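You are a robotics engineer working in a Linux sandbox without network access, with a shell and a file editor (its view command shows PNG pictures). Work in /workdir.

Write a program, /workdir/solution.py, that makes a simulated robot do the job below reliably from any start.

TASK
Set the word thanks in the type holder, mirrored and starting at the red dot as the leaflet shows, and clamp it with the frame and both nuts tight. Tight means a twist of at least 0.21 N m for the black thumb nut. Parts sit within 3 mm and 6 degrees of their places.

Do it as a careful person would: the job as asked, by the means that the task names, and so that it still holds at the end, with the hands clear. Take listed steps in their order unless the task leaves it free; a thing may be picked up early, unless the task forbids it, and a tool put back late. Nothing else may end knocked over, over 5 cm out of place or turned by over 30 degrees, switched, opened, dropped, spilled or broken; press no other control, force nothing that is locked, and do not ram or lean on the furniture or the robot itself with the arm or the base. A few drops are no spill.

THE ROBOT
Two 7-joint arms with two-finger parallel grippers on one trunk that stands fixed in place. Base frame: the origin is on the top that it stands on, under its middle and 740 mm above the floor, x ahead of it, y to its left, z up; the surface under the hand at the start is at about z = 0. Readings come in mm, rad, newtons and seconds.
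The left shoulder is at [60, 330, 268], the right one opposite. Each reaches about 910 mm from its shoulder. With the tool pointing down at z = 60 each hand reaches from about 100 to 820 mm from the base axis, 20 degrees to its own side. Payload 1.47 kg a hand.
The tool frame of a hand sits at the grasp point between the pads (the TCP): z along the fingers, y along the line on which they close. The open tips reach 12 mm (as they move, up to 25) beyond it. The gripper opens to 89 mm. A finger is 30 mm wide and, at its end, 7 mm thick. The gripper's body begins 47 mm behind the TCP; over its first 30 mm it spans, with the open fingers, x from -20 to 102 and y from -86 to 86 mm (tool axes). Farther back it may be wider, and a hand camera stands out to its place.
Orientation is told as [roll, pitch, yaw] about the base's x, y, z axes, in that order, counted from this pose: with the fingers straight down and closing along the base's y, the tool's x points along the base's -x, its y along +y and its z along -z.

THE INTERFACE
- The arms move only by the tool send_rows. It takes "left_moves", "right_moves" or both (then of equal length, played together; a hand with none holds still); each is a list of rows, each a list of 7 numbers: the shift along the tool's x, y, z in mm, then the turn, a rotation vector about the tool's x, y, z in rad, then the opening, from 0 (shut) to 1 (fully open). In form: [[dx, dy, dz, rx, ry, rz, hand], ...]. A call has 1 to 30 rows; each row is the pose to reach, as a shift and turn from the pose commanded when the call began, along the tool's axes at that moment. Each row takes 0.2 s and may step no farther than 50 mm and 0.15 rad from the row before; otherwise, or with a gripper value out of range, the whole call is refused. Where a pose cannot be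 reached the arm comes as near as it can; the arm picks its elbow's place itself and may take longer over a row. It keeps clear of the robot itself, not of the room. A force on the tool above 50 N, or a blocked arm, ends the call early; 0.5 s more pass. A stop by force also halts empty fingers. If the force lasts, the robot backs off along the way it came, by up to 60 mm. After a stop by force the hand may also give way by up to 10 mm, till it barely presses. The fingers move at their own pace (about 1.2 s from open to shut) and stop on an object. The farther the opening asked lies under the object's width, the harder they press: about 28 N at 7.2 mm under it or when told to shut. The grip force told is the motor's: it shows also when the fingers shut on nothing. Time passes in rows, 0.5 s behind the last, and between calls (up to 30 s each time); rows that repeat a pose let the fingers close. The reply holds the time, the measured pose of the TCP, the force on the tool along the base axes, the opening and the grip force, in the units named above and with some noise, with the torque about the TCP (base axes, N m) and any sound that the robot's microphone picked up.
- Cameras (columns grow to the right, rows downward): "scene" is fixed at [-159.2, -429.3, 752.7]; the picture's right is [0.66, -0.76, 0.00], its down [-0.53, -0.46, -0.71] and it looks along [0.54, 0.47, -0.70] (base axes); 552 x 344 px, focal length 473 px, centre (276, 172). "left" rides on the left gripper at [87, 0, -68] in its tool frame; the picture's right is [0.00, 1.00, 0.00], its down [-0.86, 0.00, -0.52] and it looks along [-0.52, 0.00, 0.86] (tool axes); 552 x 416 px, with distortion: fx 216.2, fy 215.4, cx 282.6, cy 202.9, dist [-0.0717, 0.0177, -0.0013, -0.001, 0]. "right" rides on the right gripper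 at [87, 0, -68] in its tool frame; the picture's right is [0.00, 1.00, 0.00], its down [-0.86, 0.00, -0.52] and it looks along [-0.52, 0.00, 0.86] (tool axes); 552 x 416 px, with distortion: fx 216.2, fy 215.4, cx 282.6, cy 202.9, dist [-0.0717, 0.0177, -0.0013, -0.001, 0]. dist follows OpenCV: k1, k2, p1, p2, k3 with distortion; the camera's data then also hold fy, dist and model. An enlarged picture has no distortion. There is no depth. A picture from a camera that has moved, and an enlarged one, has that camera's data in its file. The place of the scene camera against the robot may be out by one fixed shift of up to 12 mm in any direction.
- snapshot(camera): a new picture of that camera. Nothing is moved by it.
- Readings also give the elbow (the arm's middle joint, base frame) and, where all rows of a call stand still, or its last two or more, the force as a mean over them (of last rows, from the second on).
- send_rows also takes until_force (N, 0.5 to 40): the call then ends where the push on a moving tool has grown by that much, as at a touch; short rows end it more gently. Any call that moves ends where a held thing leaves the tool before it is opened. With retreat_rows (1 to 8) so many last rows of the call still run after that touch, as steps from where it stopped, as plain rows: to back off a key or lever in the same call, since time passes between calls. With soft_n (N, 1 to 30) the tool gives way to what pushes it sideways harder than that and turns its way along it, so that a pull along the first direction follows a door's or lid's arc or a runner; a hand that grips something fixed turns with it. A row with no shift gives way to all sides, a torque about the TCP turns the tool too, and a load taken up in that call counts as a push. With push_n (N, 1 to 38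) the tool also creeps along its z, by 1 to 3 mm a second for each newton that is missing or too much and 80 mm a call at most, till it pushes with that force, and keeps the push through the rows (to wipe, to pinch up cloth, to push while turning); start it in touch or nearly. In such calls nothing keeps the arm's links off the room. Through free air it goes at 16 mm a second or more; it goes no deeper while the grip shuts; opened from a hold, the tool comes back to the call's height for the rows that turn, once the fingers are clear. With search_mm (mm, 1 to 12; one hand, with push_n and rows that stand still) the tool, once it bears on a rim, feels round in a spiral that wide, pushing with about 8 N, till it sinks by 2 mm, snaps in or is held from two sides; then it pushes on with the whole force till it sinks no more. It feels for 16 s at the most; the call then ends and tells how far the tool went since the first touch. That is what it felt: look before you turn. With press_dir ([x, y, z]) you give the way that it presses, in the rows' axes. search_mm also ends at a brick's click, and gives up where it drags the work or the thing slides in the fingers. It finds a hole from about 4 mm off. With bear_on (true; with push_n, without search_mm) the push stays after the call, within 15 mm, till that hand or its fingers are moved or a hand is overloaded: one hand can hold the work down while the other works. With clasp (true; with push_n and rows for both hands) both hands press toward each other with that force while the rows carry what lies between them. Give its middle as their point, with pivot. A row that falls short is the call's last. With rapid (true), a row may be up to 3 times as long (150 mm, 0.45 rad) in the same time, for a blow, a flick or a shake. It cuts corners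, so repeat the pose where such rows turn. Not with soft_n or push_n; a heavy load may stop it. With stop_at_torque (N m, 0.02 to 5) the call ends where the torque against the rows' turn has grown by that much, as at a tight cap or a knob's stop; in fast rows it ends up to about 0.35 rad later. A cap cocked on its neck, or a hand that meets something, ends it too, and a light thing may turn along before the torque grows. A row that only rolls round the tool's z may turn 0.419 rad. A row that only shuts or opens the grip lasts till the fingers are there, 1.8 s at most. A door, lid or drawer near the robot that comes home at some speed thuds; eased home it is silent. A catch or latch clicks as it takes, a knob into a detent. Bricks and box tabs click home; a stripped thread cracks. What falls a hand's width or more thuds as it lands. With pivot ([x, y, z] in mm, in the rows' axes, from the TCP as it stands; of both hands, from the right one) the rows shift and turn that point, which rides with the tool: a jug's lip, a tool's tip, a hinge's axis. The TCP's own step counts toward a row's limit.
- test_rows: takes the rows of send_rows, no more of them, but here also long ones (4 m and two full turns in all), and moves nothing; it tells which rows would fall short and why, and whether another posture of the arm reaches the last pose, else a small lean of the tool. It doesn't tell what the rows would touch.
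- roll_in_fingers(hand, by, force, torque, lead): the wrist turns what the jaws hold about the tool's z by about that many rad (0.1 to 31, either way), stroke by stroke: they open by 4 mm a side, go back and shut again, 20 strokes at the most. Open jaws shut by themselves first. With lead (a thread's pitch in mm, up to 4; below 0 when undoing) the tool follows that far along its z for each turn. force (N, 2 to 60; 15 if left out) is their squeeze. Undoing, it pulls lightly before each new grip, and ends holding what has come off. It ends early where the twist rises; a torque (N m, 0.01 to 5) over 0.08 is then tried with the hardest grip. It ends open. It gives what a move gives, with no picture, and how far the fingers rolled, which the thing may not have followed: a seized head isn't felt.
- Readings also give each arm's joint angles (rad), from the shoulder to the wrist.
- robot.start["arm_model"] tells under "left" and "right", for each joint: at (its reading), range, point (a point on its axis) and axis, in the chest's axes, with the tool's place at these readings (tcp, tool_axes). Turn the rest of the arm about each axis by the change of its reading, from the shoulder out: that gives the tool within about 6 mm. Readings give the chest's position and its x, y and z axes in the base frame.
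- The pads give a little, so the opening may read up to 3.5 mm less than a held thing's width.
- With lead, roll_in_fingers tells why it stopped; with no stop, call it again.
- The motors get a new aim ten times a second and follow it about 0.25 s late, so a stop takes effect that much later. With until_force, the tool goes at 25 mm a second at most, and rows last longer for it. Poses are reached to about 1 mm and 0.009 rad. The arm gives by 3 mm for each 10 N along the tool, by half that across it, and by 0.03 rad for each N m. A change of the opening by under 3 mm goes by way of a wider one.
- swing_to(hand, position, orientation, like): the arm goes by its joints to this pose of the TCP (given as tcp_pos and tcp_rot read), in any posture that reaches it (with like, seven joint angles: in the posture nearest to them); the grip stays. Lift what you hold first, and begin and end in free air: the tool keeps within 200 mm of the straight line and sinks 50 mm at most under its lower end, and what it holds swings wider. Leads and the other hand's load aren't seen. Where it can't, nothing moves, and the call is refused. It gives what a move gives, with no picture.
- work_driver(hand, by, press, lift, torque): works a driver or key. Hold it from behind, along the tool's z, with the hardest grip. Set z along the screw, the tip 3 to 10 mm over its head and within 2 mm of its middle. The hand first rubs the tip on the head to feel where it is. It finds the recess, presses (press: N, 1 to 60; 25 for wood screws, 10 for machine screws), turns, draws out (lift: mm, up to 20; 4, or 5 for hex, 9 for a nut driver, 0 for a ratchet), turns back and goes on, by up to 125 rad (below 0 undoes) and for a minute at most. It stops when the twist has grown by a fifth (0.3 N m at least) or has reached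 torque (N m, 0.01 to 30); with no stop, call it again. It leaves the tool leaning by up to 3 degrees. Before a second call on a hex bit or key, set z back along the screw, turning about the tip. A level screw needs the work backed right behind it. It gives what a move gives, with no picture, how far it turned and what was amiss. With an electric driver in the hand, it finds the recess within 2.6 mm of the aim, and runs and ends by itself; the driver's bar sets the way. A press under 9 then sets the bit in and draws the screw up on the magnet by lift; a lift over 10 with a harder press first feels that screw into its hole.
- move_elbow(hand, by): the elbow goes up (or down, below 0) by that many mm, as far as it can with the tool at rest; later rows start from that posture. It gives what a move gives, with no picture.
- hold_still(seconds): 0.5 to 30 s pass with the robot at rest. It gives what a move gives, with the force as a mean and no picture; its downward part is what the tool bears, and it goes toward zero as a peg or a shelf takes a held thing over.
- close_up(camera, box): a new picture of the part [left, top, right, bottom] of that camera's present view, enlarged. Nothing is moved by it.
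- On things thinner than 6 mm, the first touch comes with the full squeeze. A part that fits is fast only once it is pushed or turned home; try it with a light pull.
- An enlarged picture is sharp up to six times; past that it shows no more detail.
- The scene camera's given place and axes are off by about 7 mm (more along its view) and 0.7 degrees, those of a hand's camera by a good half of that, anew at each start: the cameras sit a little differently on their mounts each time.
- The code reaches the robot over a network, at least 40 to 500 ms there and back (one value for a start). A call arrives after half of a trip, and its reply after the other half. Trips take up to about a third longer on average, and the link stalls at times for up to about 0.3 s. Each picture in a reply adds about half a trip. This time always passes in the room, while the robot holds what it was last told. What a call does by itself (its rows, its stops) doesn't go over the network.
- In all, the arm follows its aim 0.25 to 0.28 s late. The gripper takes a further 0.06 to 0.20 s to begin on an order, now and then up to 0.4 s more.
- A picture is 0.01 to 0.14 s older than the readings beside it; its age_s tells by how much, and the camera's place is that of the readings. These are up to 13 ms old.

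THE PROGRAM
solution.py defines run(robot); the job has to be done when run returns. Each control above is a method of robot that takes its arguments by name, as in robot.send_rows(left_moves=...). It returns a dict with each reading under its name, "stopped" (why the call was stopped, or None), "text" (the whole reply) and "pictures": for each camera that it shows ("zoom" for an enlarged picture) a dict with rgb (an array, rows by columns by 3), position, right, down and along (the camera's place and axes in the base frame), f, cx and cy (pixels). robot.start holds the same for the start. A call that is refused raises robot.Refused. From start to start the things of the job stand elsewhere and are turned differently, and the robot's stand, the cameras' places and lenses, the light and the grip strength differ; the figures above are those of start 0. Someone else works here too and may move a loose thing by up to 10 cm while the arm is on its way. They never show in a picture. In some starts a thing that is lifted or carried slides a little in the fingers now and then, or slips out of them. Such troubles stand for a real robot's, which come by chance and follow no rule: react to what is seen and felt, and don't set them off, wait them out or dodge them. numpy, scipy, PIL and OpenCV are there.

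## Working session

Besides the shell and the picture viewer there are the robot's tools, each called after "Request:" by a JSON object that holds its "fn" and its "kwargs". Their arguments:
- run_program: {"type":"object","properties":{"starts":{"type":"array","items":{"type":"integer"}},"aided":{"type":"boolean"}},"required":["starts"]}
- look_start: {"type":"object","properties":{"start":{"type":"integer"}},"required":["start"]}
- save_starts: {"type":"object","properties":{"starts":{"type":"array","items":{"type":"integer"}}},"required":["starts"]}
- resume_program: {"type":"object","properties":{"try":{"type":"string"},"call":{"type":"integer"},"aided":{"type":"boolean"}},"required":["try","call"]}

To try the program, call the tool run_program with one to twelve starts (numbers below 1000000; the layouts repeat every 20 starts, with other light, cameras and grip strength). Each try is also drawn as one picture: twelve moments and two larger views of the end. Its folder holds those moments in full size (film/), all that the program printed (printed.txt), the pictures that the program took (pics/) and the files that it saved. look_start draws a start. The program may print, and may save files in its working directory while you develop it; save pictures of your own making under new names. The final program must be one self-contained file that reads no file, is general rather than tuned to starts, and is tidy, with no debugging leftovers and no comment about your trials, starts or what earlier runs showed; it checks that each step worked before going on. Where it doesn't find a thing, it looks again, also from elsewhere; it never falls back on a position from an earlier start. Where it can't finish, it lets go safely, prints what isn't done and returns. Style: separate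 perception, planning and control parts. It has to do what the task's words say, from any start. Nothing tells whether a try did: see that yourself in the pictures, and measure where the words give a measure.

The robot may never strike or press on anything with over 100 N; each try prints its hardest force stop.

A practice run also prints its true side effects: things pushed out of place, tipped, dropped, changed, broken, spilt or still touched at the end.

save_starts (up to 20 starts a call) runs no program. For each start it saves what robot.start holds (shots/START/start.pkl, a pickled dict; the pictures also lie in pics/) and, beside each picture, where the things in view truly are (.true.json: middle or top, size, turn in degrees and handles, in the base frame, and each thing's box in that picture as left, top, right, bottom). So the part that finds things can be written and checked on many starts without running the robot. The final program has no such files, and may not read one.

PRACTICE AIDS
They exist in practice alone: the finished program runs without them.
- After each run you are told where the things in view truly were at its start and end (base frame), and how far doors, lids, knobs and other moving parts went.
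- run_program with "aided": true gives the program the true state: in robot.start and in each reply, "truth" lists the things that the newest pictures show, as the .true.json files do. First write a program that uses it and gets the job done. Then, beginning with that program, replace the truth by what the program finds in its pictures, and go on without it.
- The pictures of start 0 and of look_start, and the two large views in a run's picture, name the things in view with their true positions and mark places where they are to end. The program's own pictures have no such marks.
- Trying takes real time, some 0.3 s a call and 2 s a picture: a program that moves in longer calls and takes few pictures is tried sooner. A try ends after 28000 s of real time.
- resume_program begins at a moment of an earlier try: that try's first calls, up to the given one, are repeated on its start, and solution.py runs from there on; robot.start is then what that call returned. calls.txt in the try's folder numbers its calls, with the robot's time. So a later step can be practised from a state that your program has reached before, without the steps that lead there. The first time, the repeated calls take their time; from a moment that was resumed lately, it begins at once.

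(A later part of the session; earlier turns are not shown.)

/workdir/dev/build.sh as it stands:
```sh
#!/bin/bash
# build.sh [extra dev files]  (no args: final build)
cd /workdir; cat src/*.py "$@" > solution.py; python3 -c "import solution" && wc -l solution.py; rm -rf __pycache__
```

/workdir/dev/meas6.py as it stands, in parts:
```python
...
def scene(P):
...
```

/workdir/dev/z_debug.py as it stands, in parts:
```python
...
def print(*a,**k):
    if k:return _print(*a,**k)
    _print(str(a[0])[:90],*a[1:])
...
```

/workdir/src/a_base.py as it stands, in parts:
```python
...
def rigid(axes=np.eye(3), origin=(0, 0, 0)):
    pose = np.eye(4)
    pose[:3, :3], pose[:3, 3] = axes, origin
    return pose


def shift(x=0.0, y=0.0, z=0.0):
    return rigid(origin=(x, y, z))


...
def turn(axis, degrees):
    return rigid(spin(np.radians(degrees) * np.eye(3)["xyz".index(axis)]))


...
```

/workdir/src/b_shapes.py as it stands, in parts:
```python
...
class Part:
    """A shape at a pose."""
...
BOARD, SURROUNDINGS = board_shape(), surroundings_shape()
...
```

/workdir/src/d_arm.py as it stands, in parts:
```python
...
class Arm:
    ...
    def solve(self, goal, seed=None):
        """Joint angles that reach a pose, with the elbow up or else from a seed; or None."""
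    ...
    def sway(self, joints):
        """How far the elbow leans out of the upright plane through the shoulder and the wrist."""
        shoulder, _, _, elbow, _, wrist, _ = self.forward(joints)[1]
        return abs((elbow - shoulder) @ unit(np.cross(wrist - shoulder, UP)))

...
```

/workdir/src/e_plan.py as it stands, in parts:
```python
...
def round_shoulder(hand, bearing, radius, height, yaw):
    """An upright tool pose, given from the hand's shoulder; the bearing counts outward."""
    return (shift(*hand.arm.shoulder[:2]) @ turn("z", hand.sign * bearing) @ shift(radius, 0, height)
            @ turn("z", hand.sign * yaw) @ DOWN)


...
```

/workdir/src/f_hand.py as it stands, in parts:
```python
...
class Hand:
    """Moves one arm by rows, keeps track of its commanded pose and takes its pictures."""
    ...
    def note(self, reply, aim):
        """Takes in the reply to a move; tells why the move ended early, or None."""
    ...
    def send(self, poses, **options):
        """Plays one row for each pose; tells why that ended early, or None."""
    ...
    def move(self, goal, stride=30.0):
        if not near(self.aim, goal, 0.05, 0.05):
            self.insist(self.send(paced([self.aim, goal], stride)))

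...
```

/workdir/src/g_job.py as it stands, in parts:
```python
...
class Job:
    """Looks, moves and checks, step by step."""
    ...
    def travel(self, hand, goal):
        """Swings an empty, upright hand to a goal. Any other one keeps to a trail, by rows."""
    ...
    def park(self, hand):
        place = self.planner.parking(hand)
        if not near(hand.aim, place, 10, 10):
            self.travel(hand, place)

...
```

View /workdir/runs/027_start68/film.png

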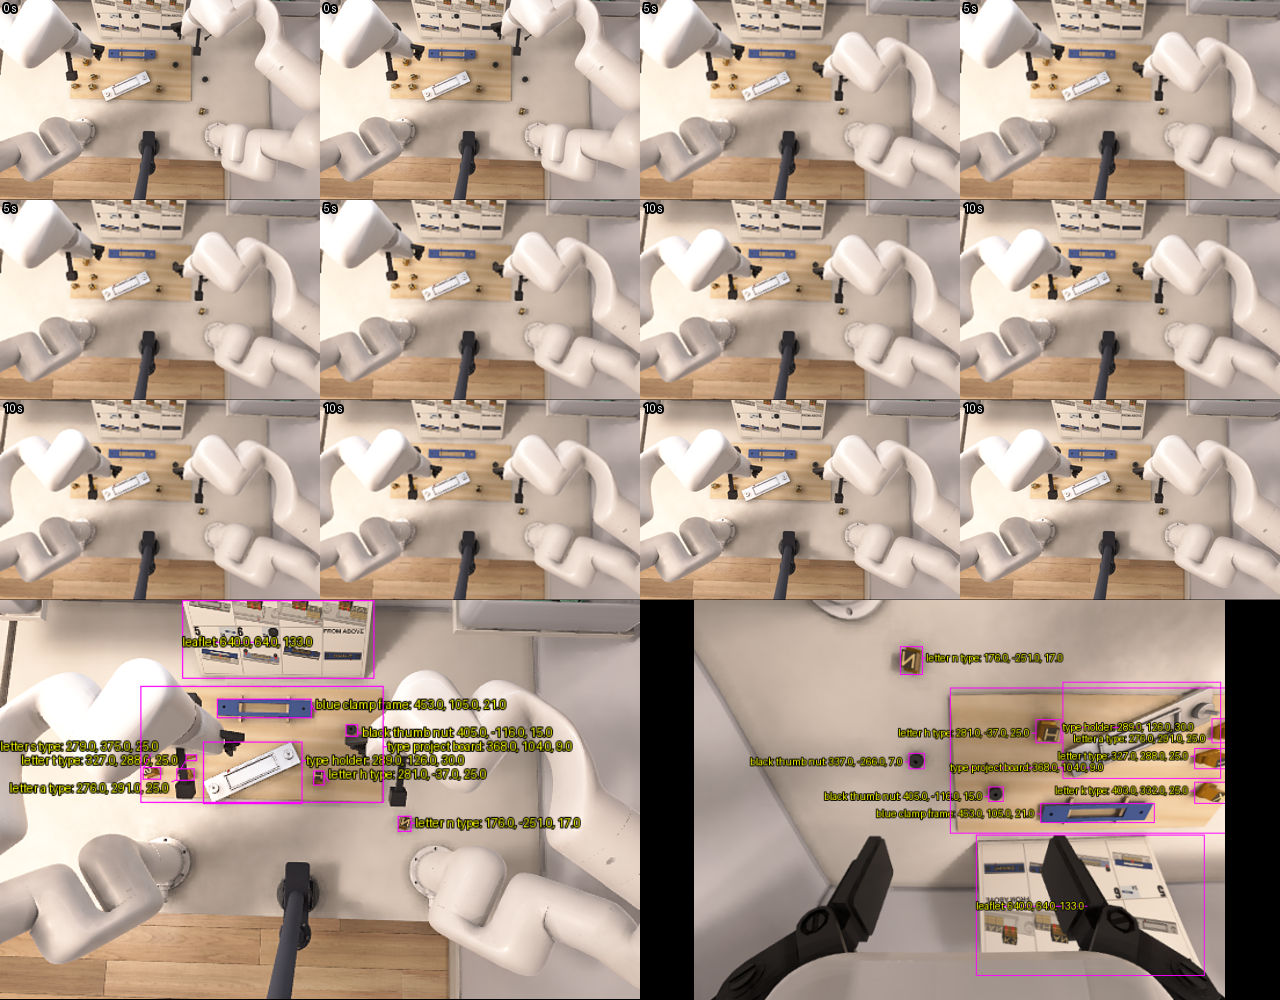

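```bash
cd /workdir/dev
cat > x_elbow.py <<'E'

np.set_printoptions(precision=2,suppress=True,linewidth=200)
def run(robot):
    F=open('log.txt','w')
    def log(*a):print(*a,file=F,flush=True)
    j=Job(robot);L,R=j.hands;Hand.raise_elbow=lambda h:0
    for hand in sorted(j.hands, key=lambda hand: hand.sign * hand.aim[1, 3]):hand.move(rigid(hand.aim[:3, :3], (280, hand.sign * 170, 300)))
    j.scene.board=Part(BOARD,shift(362,5));pl=j.planner
    j.park(R)
    for radius,lean,j7 in[(400,0,2.55),(400,0,2.8),(400,0,-2.8),(300,0,2.6),(560,0,2.7),(260,0,0),(225,0,0),(208,0,0),(208,0,2.0),(150,20,0),(125,20,1),(240,-20,0)]:
        c=[round_shoulder(L,-35,radius,90,0)@(turn('y',lean) if lean>0 else turn('x',lean))@turn('z',y) for y in range(0,360,3)]
        c=[(p,L.arm.solve(p)) for p in c];goal,q=min(c,key=lambda pq:9 if pq[1] is None else abs(pq[1][6]-j7))
        try:j.travel(L,goal)
        except Setback as e:log(radius,lean,q,e);continue
        out=['%d'%L.arm.sway(L.joints)]
        for n in(2,2,4,8,16,30,30):
            r=L.send([goal@turn('z',2*(k%2==0))@shift(z=-3*(k%2==0)) for k in range(n)]);out.append('%d'%L.arm.sway(L.joints)+('!' if r else ''))
        e=L.joints;L.note(robot.move_elbow(hand='left',by=100),L.aim);out.append('up>%d'%L.arm.sway(L.joints))
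        log(radius,lean,q[[1,3,6]],*out,e[[2,3,6]])
E
cd ..; dev/build.sh dev/x_elbow.py
```

```text
2055 solution.py
```

Request:
{"fn": "run_program", "kwargs": {"starts": [0], "aided": true}}

```text
start 0: the program ran to its end; ended at 350 s after 111 calls; force stops 0; side effects: none; picture: runs/028_start0/film.png
truly, at the start (base frame, mm): type holder middle [322.0, 4.0, 30.0], turned -88.0 degrees; letter t type middle [357.0, 155.0, 25.0], turned 7.0 degrees; letter h type middle [266.0, -173.0, 25.0], turned 129.0 degrees; letter a type middle [288.0, 214.0, 25.0], turned 137.0 degrees; letter n type middle [331.0, -203.0, 25.0], turned 18.0 degrees; letter k type middle [422.0, 245.0, 25.0], turned -11.0 degrees; letter s type middle [221.0, 236.0, 25.0], turned -110.0 degrees; blue clamp frame middle [447.0, 8.0, 21.0], turned -88.0 degrees; black thumb nut middle [398.0, -148.0, 15.0], turned 16.0 degrees; black thumb nut middle [408.0, -269.0, 15.0], turned -13.0 degrees; type project board middle [362.0, 5.0, 9.0], turned -88.0 degrees; leaflet middle [639.0, -3.0, 133.0], turned -90.0 degrees
truly, at the end (base frame, mm): type holder middle [322.0, 4.0, 30.0], turned -88.0 degrees; letter t type middle [357.0, 155.0, 25.0], turned 7.0 degrees; letter h type middle [266.0, -173.0, 25.0], turned 129.0 degrees; letter a type middle [288.0, 214.0, 25.0], turned 137.0 degrees; letter n type middle [331.0, -203.0, 25.0], turned 18.0 degrees; letter k type middle [422.0, 245.0, 25.0], turned -11.0 degrees; letter s type middle [221.0, 236.0, 25.0], turned -110.0 degrees; blue clamp frame middle [447.0, 8.0, 21.0], turned -88.0 degrees; black thumb nut middle [398.0, -148.0, 15.0], turned 16.0 degrees; black thumb nut middle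 [408.0, -269.0, 15.0], turned -13.0 degrees; type project board middle [362.0, 5.0, 9.0], turned -88.0 degrees; leaflet middle [639.0, -3.0, 133.0], turned -90.0 degrees
```

Request:
{"fn": "save_starts", "kwargs": {"starts": [68,70,73,79,88,90,93,99,65,74,76,85,63,78,83,98,66,75,77,60]}}

```text
shots/68: start.pkl, pics/000_scene.true.json, pics/000_right.true.json, pics/000_left.true.json
shots/70: start.pkl, pics/000_scene.true.json, pics/000_right.true.json, pics/000_left.true.json
shots/73: start.pkl, pics/000_scene.true.json, pics/000_right.true.json, pics/000_left.true.json
shots/79: start.pkl, pics/000_scene.true.json, pics/000_right.true.json, pics/000_left.true.json
shots/88: start.pkl, pics/000_scene.true.json, pics/000_right.true.json, pics/000_left.true.json
shots/90: start.pkl, pics/000_scene.true.json, pics/000_right.true.json, pics/000_left.true.json
shots/93: start.pkl, pics/000_scene.true.json, pics/000_right.true.json, pics/000_left.true.json
shots/99: start.pkl, pics/000_scene.true.json, pics/000_right.true.json, pics/000_left.true.json
shots/65: start.pkl, pics/000_scene.true.json, pics/000_right.true.json, pics/000_left.true.json
shots/74: start.pkl, pics/000_scene.true.json, pics/000_right.true.json, pics/000_left.true.json
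shots/76: start.pkl, pics/000_scene.true.json, pics/000_right.true.json, pics/000_left.true.json
shots/85: start.pkl, pics/000_scene.true.json, pics/000_right.true.json, pics/000_left.true.json
shots/63: start.pkl, pics/000_scene.true.json, pics/000_right.true.json, pics/000_left.true.json
shots/78: start.pkl, pics/000_scene.true.json, pics/000_right.true.json, pics/000_left.true.json
shots/83: start.pkl, pics/000_scene.true.json, pics/000_right.true.json, pics/000_left.true.json
shots/98: start.pkl, pics/000_scene.true.json, pics/000_right.true.json, pics/000_left.true.json
shots/66: start.pkl, pics/000_scene.true.json, pics/000_right.true.json, pics/000_left.true.json
shots/75: start.pkl, pics/000_scene.true.json, pics/000_right.true.json, pics/000_left.true.json
shots/77: start.pkl, pics/000_scene.true.json, pics/000_right.true.json, pics/000_left.true.json
shots/60: start.pkl, pics/000_scene.true.json, pics/000_right.true.json, pics/000_left.true.json
```

```bash
cd /workdir; cat runs/028_start*/log.txt | cut -c1-200; ls shots | tr '\n' ' '
```

```text
400 0 [0.   2.48 2.57] 0 0 0 0 0 0 0 0 up>0 [0.12 2.48 2.56]
400 0 [0.   2.48 2.78] 0 0 0 0 0 0 0 0 up>0 [0.14 2.48 2.78]
400 0 [ 0.    2.48 -2.77] 0 0 0 0 0 0 0 0 up>0 [ 0.08  2.48 -2.78]
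300 0 [-0.33  2.82  2.62] 6 6 6 6 2 3 5 3 up>3 [0.03 2.82 2.61]
560 0 [0.46 1.84 2.72] 0 0 1 1 1 1 2 2 up>2 [-0.03  1.84  2.71]
260 0 [-0.5   2.95  0.  ] 0 0 0 0 0 0 1 1 up>1 [ 0.01  2.95 -0.01]
225 0 [-0.69  3.06  0.  ] 2 2 3 3 3 4 5 6 up>6 [ 0.03  3.06 -0.02]
208 0 [ 0.61 -0.8   0.    3.11 -0.    0.83  0.  ] no free way for the left hand
208 0 [ 0.61 -0.8   0.    3.11 -0.    0.83  1.99] no free way for the left hand
150 20 [-0.65  3.    0.  ] 2 2 2 3 3 4 4 6 up>6 [ 0.03  3.   -0.01]
125 20 [-0.8   3.07  0.99] 61 62 63 63 63 63 63 65 up>65 [0.27 3.07 0.84]
240 -20 [-0.51  2.95  0.01] 40 40 40 40 36 36 37 37 up>37 [ 0.24  2.96 -0.12]
0 1 10 11 12 13 14 15 16 17 18 19 2 3 4 5 6 60 63 65 66 68 7 70 73 74 75 76 77 78 79 8 83 85 88 9 90 93 98 99 
```

```bash
cd /workdir; ls; wc -l src/*.py; cat /tmp/a.txt | tail -20; cat /tmp/b.txt | tail -20; cat dev/build.sh
```

```text
bak
dev
pics
runs
shots
solution.py
src
start0
  111 src/a_base.py
  327 src/b_shapes.py
  501 src/c_see.py
   92 src/d_arm.py
  377 src/e_plan.py
  152 src/f_hand.py
  476 src/g_job.py
 2036 total
0 Tl0.5 Hl0.8 Ar0.9~4 Nr0.5 Kl0.5~4 Sr1.8*(w22 t15>0 7s) Sr0.6 fr0.8 nr0.6 [r150] nr0.8 [l150] 128s
1 Tl0.5 Hr0.6 Ar0.6 Nl1.6 Kl0.7 Sl1.4*(w22 t23>0 4s) Sl0.5 fr0.8~4 nr0.8 [l150] nr0.8 [r150] 110s
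2 Tl0.4 Hl0.8 Ar0.9~4 Nr1.5*(w22 t22>0 7s) Nr0.5 Kl0.4 Sl0.8 fr0.9 nr0.6 [r150] nr1.8 [l150] 113s
3 Tr0.6~5 Hl0.9~5 Ar0.8~5 Nr3.5*(w22 t31>0 2s) Nr0.7 Kr1.1 Sr1.4*(w22 t15>0 6s) Sr0.5 fr0.8 nr1.2 [r150] nr2.3 [l150] 172s
4 Tl0.4 Hl1.0 Al0.5 Nl1.5*(w22 t15>0 6s) Nl0.7 Kl0.8 Sr0.9~4 fr0.8 nr0.8 [l150] nr1.0 [r150] 126s
5 Tl0.5 Hr1.0 Al0.8 Nr1.6*(w22 t22>0 6s) Nl1.1 Kl0.7 Sl1.9 fl1.2 nr0.9 [r150] nr2.7 [r60] 161s
6 Tl0.9 noway noway Hl2.8*(w32 t1>90 23s) Hl2.3*(w22 t45>0 4s) Hl0.7 Al1.6*(w22 t30>0 5s) Al0.6 Nl0.9 Kl0.5 Sl0.9 fl0.7 nr1.0~4 [r120] nr0.7 [r150] 195s
7 Tl0.4 Hl0.8 Al0.5 Nl1.4 Kl0.5 Sl3.0*(w32 t30>90 23s) Sl2.5*(w22 t38>0 3s) Sl0.4 fr0.8 nr0.7 [r150] nr0.9 [l150] 140s
8 Tr1.1 Hr0.6 Al1.3*(w22 t22>0 7s) Al0.6 Nr2.1*(w22 t38>0 5s) Nr0.7 Kl0.4 Sl1.5 fl0.6 nr1.1 [r150] nr1.5 [l150] 140s
9 Tl0.4 Hr0.6 Al0.7 Nl1.0 Kl0.6 Sl1.1 fl0.9 nr0.9 [r150] nr1.2 [l150] 123s
10 Tl0.8 Hl0.7 Al1.8*(w22 t23>0 4s) Al0.7 Nl0.7 Kl1.4*(w22 t8>0 4s) Kl0.4 Sl1.8*(w22 t30>0 4s) Sl0.6 fl0.6 nr0.8~4 [r150] nr0.9 [r150] 115s
11 Tl0.5 Hl0.9 Ar0.7~4 Nl1.6*(w22 t15>0 8s) Nl0.5 Kl1.0 Sr0.8~4 fr0.7 nl1.3 [l120] nr0.8~4 [r150] 130s
12 Tl0.5 Hr0.6 Al1.6 Nl2.0*(w21 t10>0 4s) Nl0.4 Kl0.7 Sl1.9*(w22 t23>0 5s) Sl0.5 fl0.9 nr1.0 [r120] nr1.0 [l150] 122s
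13 Tl0.9 Hr0.7 Ar1.1 Nr0.7 Kl1.5*(w19 t0>0 5s) Kl0.8 Sl1.7*(w22 t23>0 4s) Sl0.3 fl0.8 nr1.8 [r90] nr0.8 [l150] 120s
14 Tl0.5 Hl1.0 Ar2.6*(w35 t0>90 15s) Ar2.1*(w22 t30>0 3s) Al0.7 Nl1.7 Kl0.6 Sr2.8*(w32 t1>90 15s) Sl2.3*(w22 t45>0 2s) Sl0.7 fl1.1 nr0.9 [r90] nl1.5 [l150] 173s
15 Tl0.5 Hr0.5~5 Ar1.6*(w22 t15>0 5s) Al0.8~4 Nr1.1~4 Kl0.4~4 Sl2.1*(w16 t30>0 6s) Sl0.6 fl0.7 nr0.7~5 [r150] nr1.6*(w27 t11>0 20s) nr0.9 [l150] 194s
16 Tr0.4 Hr1.1 Ar0.7 Nr1.6*(w22 t22>0 6s) Nr0.4 Kr0.7 Sl0.6 fr0.7 nr0.6 [r150] nr1.5*(w27 t10>0 17s) nr0.7 [r150] 131s
17 Tl0.3 Hl0.7 Al0.7 Nr1.7*(w22 t30>0 5s) Nr0.5 Kl1.6 Sl1.5 fl0.8 nl1.1 [l150] nl1.5 [l120] 102s
18 Tl0.6~4 Hl1.5*(w22 t15>0 5s) Hl0.4 Ar1.7*(w22 t23>0 5s) Ar0.5 Nl2.8*(w21 t45>0 5s) Nr0.8 Kr0.9 dragl4.6(t44 9s) Sl3.4*(w22 t39>0 2s) Sl0.7 fl0.8 nl1.0 [l150] nl1.3 [l150] 250s
19 Tr1.0~4 Hr2.1*(w24 t30>0 5s) Hr0.7 Ar1.7*(w22 t22>0 6s) Ar0.7 Nl2.2*(w21 t30>0 5s) Nr0.8~4 Kl1.8*(w22 t23>0 6s) Kl0.7 dragl4.4(t45 9s) Sl2.8*(w16 t38>0 5s) Sr0.8 fl1.0~4 nr1.1~4 [r150] nl2.2~6 [r60] 249s
#!/bin/bash
# build.sh [extra dev files]  (no args: final build)
cd /workdir; cat src/*.py "$@" > solution.py; python3 -c "import solution" && wc -l solution.py; rm -rf __pycache__
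```

```bash
cd /workdir; cat src/a_base.py src/d_arm.py src/f_hand.py
```

```text
"""Sets the word THANKS in a type holder and clamps it with the frame and two thumb nuts.

Perception fits edge models of the parts to enlarged pictures of the hand cameras.
Planning picks views, grips and paths that the arms reach and that touch nothing else.
Control moves the hands by sight and touch and checks each step before the next one.
Lengths are in mm, forces in N; poses are 4 x 4 matrices in the base frame.
"""
import copy
import heapq
import itertools
from collections import Counter
from contextlib import suppress
from dataclasses import dataclass
from functools import cached_property, lru_cache, partial
from operator import itemgetter

import cv2
import numpy as np
from scipy.spatial import KDTree
from scipy.spatial.transform import Rotation


class Setback(Exception):
    """A step did not work; it may be tried again after a new look."""


class NoWay(Setback):
    """No free way leads to a pose; the hand has not set out."""


# ======================================================================================
# Rigid motions
# ======================================================================================

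def rigid(axes=np.eye(3), origin=(0, 0, 0)):
    pose = np.eye(4)
    pose[:3, :3], pose[:3, 3] = axes, origin
    return pose


def shift(x=0.0, y=0.0, z=0.0):
    return rigid(origin=(x, y, z))


def spin(vector):
    """The rotation matrix of a rotation vector."""
    return cv2.Rodrigues(np.asarray(vector, float))[0]


def turn(axis, degrees):
    return rigid(spin(np.radians(degrees) * np.eye(3)["xyz".index(axis)]))


def yaws(step, span=360):
    return [turn("z", yaw) for yaw in np.arange(0, span, step)]


def inverse(pose):
    return rigid(pose[:3, :3].T, -pose[:3, :3].T @ pose[:3, 3])


def moved(pose, points):
    return np.asarray(points, float) @ pose[:3, :3].T + pose[:3, 3]


def from_step(step):
    """The pose of six numbers: a shift and a rotation vector."""
    return rigid(spin(step[3:]), step[:3])


def to_step(pose):
    return np.r_[pose[:3, 3], Rotation.from_matrix(pose[:3, :3]).as_rotvec()]


def between(first, second, share):
    return first @ from_step(share * to_step(inverse(first) @ second))


def length(vectors):
    return np.linalg.norm(vectors, axis=-1)


def unit(vectors):
    return vectors / (length(vectors)[..., None] + 1e-12)


def angle(first, second):
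    return np.degrees(np.arccos(np.clip(np.dot(first, second), -1, 1)))


def apart(first, second):
    """The distance (mm) and the angle (degrees) between two poses."""
    step = to_step(inverse(first) @ second)
    return length(step[:3]), np.degrees(length(step[3:]))


def near(first, second, distance, degrees):
    return bool(np.all(np.array(apart(first, second)) < (distance, degrees)))


UP = np.array([0.0, 0.0, 1.0])
DOWN = turn("y", 180)  # the tool's axes at orientation zero


def tilt(pose):
    return angle(pose[:3, 2], UP)


def heading(pose):
    """The turn about the vertical that a nearly level pose has."""
    return turn("z", np.degrees(np.arctan2(pose[1, 0], pose[0, 0])))


# ======================================================================================
# Planning: the arms
# ======================================================================================

def chain(start, end, radii):
    """Balls (centre and radius) along a line."""
    return np.c_[np.linspace(start, end, len(radii)), radii]


def ball_room(first, second):
    return (length(first[:, None, :3] - second[:, :3]) - first[:, 3:] - second[:, 3]).min()


class Arm:
    """The kinematics of one arm."""

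    HAND_BALLS = np.array([(0, 0, -255, 46), (0, 0, -205, 46), (0, 0, -155, 48), (0, 0, -115, 56), (12, 0, -70, 56),
                           (0, -30, -30, 35), (0, 30, -30, 35), (0, -12, 14, 29), (0, 12, 14, 29), (91, 0, -80, 27)])

    def __init__(self, model, chest):
        self.zero = np.array(model["at"])
        self.points = moved(chest, model["point"])
        self.axes = unit(np.array(model["axis"]) @ chest[:3, :3].T)
        self.tool = chest @ rigid(np.transpose(model["tool_axes"]), model["tcp"])
        self.shoulder = self.points[0]

    def forward(self, joints):
        """The tool's pose, and each joint's place and axis."""
        axes, origin = np.eye(3), np.zeros(3)
        places, directions = np.empty((7, 3)), np.empty((7, 3))
        for i, (point, axis) in enumerate(zip(self.points, self.axes)):
            places[i], directions[i] = axes @ point + origin, axes @ axis
            axes = axes @ spin(axis * (joints[i] - self.zero[i]))
            origin = places[i] - axes @ point
        return rigid(axes, origin) @ self.tool, places, directions

    def first_guess(self, goal):
        reach = moved(goal, (0, 0, -250)) - self.shoulder
        joints = np.array([np.arctan2(reach[1], reach[0]) * self.axes[0, 2], 0, 0, 2, 0, 1.2, 0])
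        pose, _, directions = self.forward(joints)
        joints[6] = np.arctan2(np.cross(pose[:3, 0], goal[:3, 0]) @ directions[6],
                               pose[:3, 0] @ goal[:3, 0])
        return joints

    def solve(self, goal, seed=None):
        """Joint angles that reach a pose, with the elbow up or else from a seed; or None."""
        joints, free = (self.first_guess(goal), [0, 1, 3, 4, 5, 6]) if seed is None else (seed.copy(), [*range(7)])
        for _ in range(40):
            pose, places, directions = self.forward(joints)
            twist = cv2.Rodrigues(goal[:3, :3] @ pose[:3, :3].T)[0].ravel()
            error = np.r_[(goal[:3, 3] - pose[:3, 3]) / 300, twist]
            if length(error) < 0.004:
                if seed is None:
                    joints[[4, 6]] = (joints[[4, 6]] + np.pi) % (2 * np.pi) - np.pi
                return joints
            slopes = np.c_[np.cross(directions, pose[:3, 3] - places) / 300, directions][free]
            step = slopes @ np.linalg.solve(slopes.T @ slopes + 1e-3 * np.eye(6), error)
            joints[free] += step * min(1, 0.35 / abs(step).max())
        return None

    def sway(self, joints):
        """How far the elbow leans out of the upright plane through the shoulder and the wrist."""
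        shoulder, _, _, elbow, _, wrist, _ = self.forward(joints)[1]
        return abs((elbow - shoulder) @ unit(np.cross(wrist - shoulder, UP)))

    def balls(self, joints):
        """Balls round the column and shoulder, the upper arm, the forearm and the hand, as wide as
        the room that the robot keeps from itself."""
        tool, (shoulder, _, _, elbow, _, wrist, _), axes = self.forward(joints)
        return (np.r_[chain(shoulder * (1, 1, 0) + (14, 0, 0), shoulder, [60] * 9),
                      chain(shoulder - 71 * axes[1], shoulder + 71 * axes[1], [72] * 5)],
                chain(shoulder, elbow, [70] * 6),
                np.r_[chain(elbow, wrist, (75, 55, 48, 46, 42, 50)),
                      chain(wrist - 35 * axes[5], wrist + 35 * axes[5], (42, 42))],
                np.c_[moved(tool, self.HAND_BALLS[:, :3]), self.HAND_BALLS[:, 3]])

    def rooms(self, joints, obstacles, other_arm):
        """How far the forearm is from the obstacles, and the arm from its column and the other arm's balls."""
        column, upper, forearm, hand = self.balls(joints)
        return np.array([min((obstacle.distance(forearm[:, :3]) - forearm[:, 3]).min() for obstacle in obstacles),
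                         min(ball_room(np.r_[forearm, hand], column),
                             ball_room(np.r_[upper, forearm, hand], np.vstack(other_arm)))])

    @staticmethod
    def strain(joints):
        """0 for an easy posture, rising toward the joints' ends; infinite beyond them."""
        excess = np.array([(joints[3] - 2.7) / 0.4, (0.9 - joints[3]) / 0.4,
                           (abs(joints[4]) - 1.2) / 1.2, (0.45 - joints[5]) / 0.35,
                           (abs(joints[6]) - 2.3) / 0.6]).clip(0)
        return np.inf if excess.max() > 1 else float(excess @ excess)


# ======================================================================================
# Control: one hand
# ======================================================================================

def paced(poses, stride):
    """The way along poses, without the first, in steps of a stride (mm and degrees) at most."""
    way = []
    for start, end in zip(poses, poses[1:]):
        steps = int(max(np.array(apart(start, end)) / (stride, min(8, stride)))) + 1
        way += [between(start, end, (step + 1) / steps) for step in range(steps)]
    return way


class Hand:
    """Moves one arm by rows, keeps track of its commanded pose and takes its pictures."""

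    MOST_ROWS = 30

    def __init__(self, robot, side):
        start = robot.start
        self.robot, self.side, self.reading = robot, side, start
        self.arm = Arm(start["arm_model"][side], rigid(np.transpose(start["chest axes"]), start["chest position"]))
        self.sign = float(np.sign(self.arm.shoulder[1]))
        self.camera = Camera(start["pictures"][side])
        self.aim, self.opening, self.settled = self.pose, self.gap, False
        self.load = None  # the held part, in the tool's frame
        self.source = None  # the pose at which that part was taken

    def value(self, name):
        return self.reading[f"{self.side}_{name}"]

    @property
    def pose(self):
        return rigid(Rotation.from_euler("xyz", self.value("tcp_rot")).as_matrix(), self.value("tcp_pos")) @ DOWN

    @property
    def gap(self):
        return self.value("finger_gap")

    @property
    def joints(self):
        return np.array(self.value("joint angles"))

    @property
    def bodies(self):
        """The hand and its load, in the tool's frame."""
        return [Part(hand_shape(round(self.gap)), np.eye(4))] + [self.load] * bool(self.load)

    @property
    def grip(self):
        return Grip(inverse(self.load.pose), self.gap)

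    def note(self, reply, aim):
        """Takes in the reply to a move; tells why the move ended early, or None."""
        self.reading, self.settled = reply, False
        reason = reply["stopped"] or ("out of reach" if "out of reach" in reply["text"] else None)
        self.aim = self.pose if reason else aim
        if self.load and (self.gap < self.opening + 3 or "left the tool" in reply["text"]):
            lost, self.load = self.load, None
            raise Setback(f"the {lost.shape.name} has slipped out of the fingers")
        return reason

    def insist(self, reason):
        if reason:
            raise Setback(f"the {self.side} hand's move ended early ({reason})")

    def send(self, poses, **options):
        """Plays one row for each pose; tells why that ended early, or None."""
        share = float(np.clip(self.opening / FULL_GAP, 0, 1))
        for first in range(0, len(poses), self.MOST_ROWS):
            batch = poses[first:first + self.MOST_ROWS]
            rows = [[*to_step(inverse(self.aim) @ pose).tolist(), share] for pose in batch]
            reason = self.note(self.robot.send_rows(**{f"{self.side}_moves": rows}, **options), batch[-1])
            if reason:
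                return reason
        return None

    def swing(self, goal, joints):
        """Goes by the joints to a pose, in the given posture."""
        orientation = Rotation.from_matrix((goal @ DOWN)[:3, :3]).as_euler("xyz")
        self.insist(self.note(self.robot.swing_to(hand=self.side, position=goal[:3, 3].tolist(),
                                                  orientation=orientation.tolist(), like=joints.tolist()), goal))

    def raise_elbow(self):
        """Rows let the elbow wander sideways, where it may meet the room."""
        if self.arm.sway(self.joints) > 50:
            self.insist(self.note(self.robot.move_elbow(hand=self.side, by=150), self.aim))

    def follow(self, poses, stride):
        way = paced([self.aim, *poses], stride)
        for first in range(0, len(way), 8):
            self.insist(self.send(way[first:first + 8]))
            self.raise_elbow()

    def move(self, goal, stride=30.0):
        if not near(self.aim, goal, 0.05, 0.05):
            self.insist(self.send(paced([self.aim, goal], stride)))

    def feel(self, goal, force, stride=2.0):
        """Moves gently toward a goal; tells whether a touch ended that early."""
        return self.send(paced([self.aim, goal], stride), until_force=force) is not None

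    def press(self, poses, force, normal, **options):
        """Plays rows while pressing on a surface with the given normal."""
        self.send(poses, push_n=force, press_dir=(-normal @ self.aim[:3, :3]).tolist(), **options)
        self.aim = self.pose

    def screw(self, axis, degrees, torque, stride):
        """Turns the tool down a thread that points along an axis; tells whether the twist has reached the torque."""
        inward = -axis @ self.aim[:3, :3]
        goal = self.aim @ rigid(spin(np.radians(degrees) * inward), THREAD_PITCH * degrees / 360 * inward)
        preload = min(0.0, float(axis @ self.value("wrist_torque")))
        reason = self.send(paced([self.aim, goal], stride), stop_at_torque=torque - preload)
        if reason and "torque" not in reason:
            self.insist(reason)
        return bool(reason)

    def trim(self, goal, tolerance=0.4, lever=30.0):
        """Corrects the command until the measured pose is the goal."""
        for _ in range(5):
            self.rest()
            error = to_step(inverse(self.pose) @ goal)
            if max(length(error[:2]), abs(error[2]) / 2, lever * abs(error[5])) < tolerance:
                break
            self.move(self.aim @ from_step(0.8 * error))

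    def set_gap(self, gap):
        if abs(self.opening - gap) > 2.5:
            self.opening = gap
            self.send([self.aim])

    def rest(self):
        if not self.settled:
            self.note(self.robot.hold_still(seconds=0.5), self.aim)
            self.settled = True

    def view(self, box):
        reply = self.robot.close_up(camera=self.side, box=box)
        view = View(reply["pictures"]["zoom"], self.camera, self.gap)
        self.camera.compare(view.reported_tool, self.pose)
        return view

    def look(self, points, margin):
        """An enlarged picture round the points."""
        self.rest()
        return self.view(self.camera.box(self.pose, points, margin))

    def overview(self):
        self.rest()
        return self.view([0, 0, *map(int, self.camera.size)])
```

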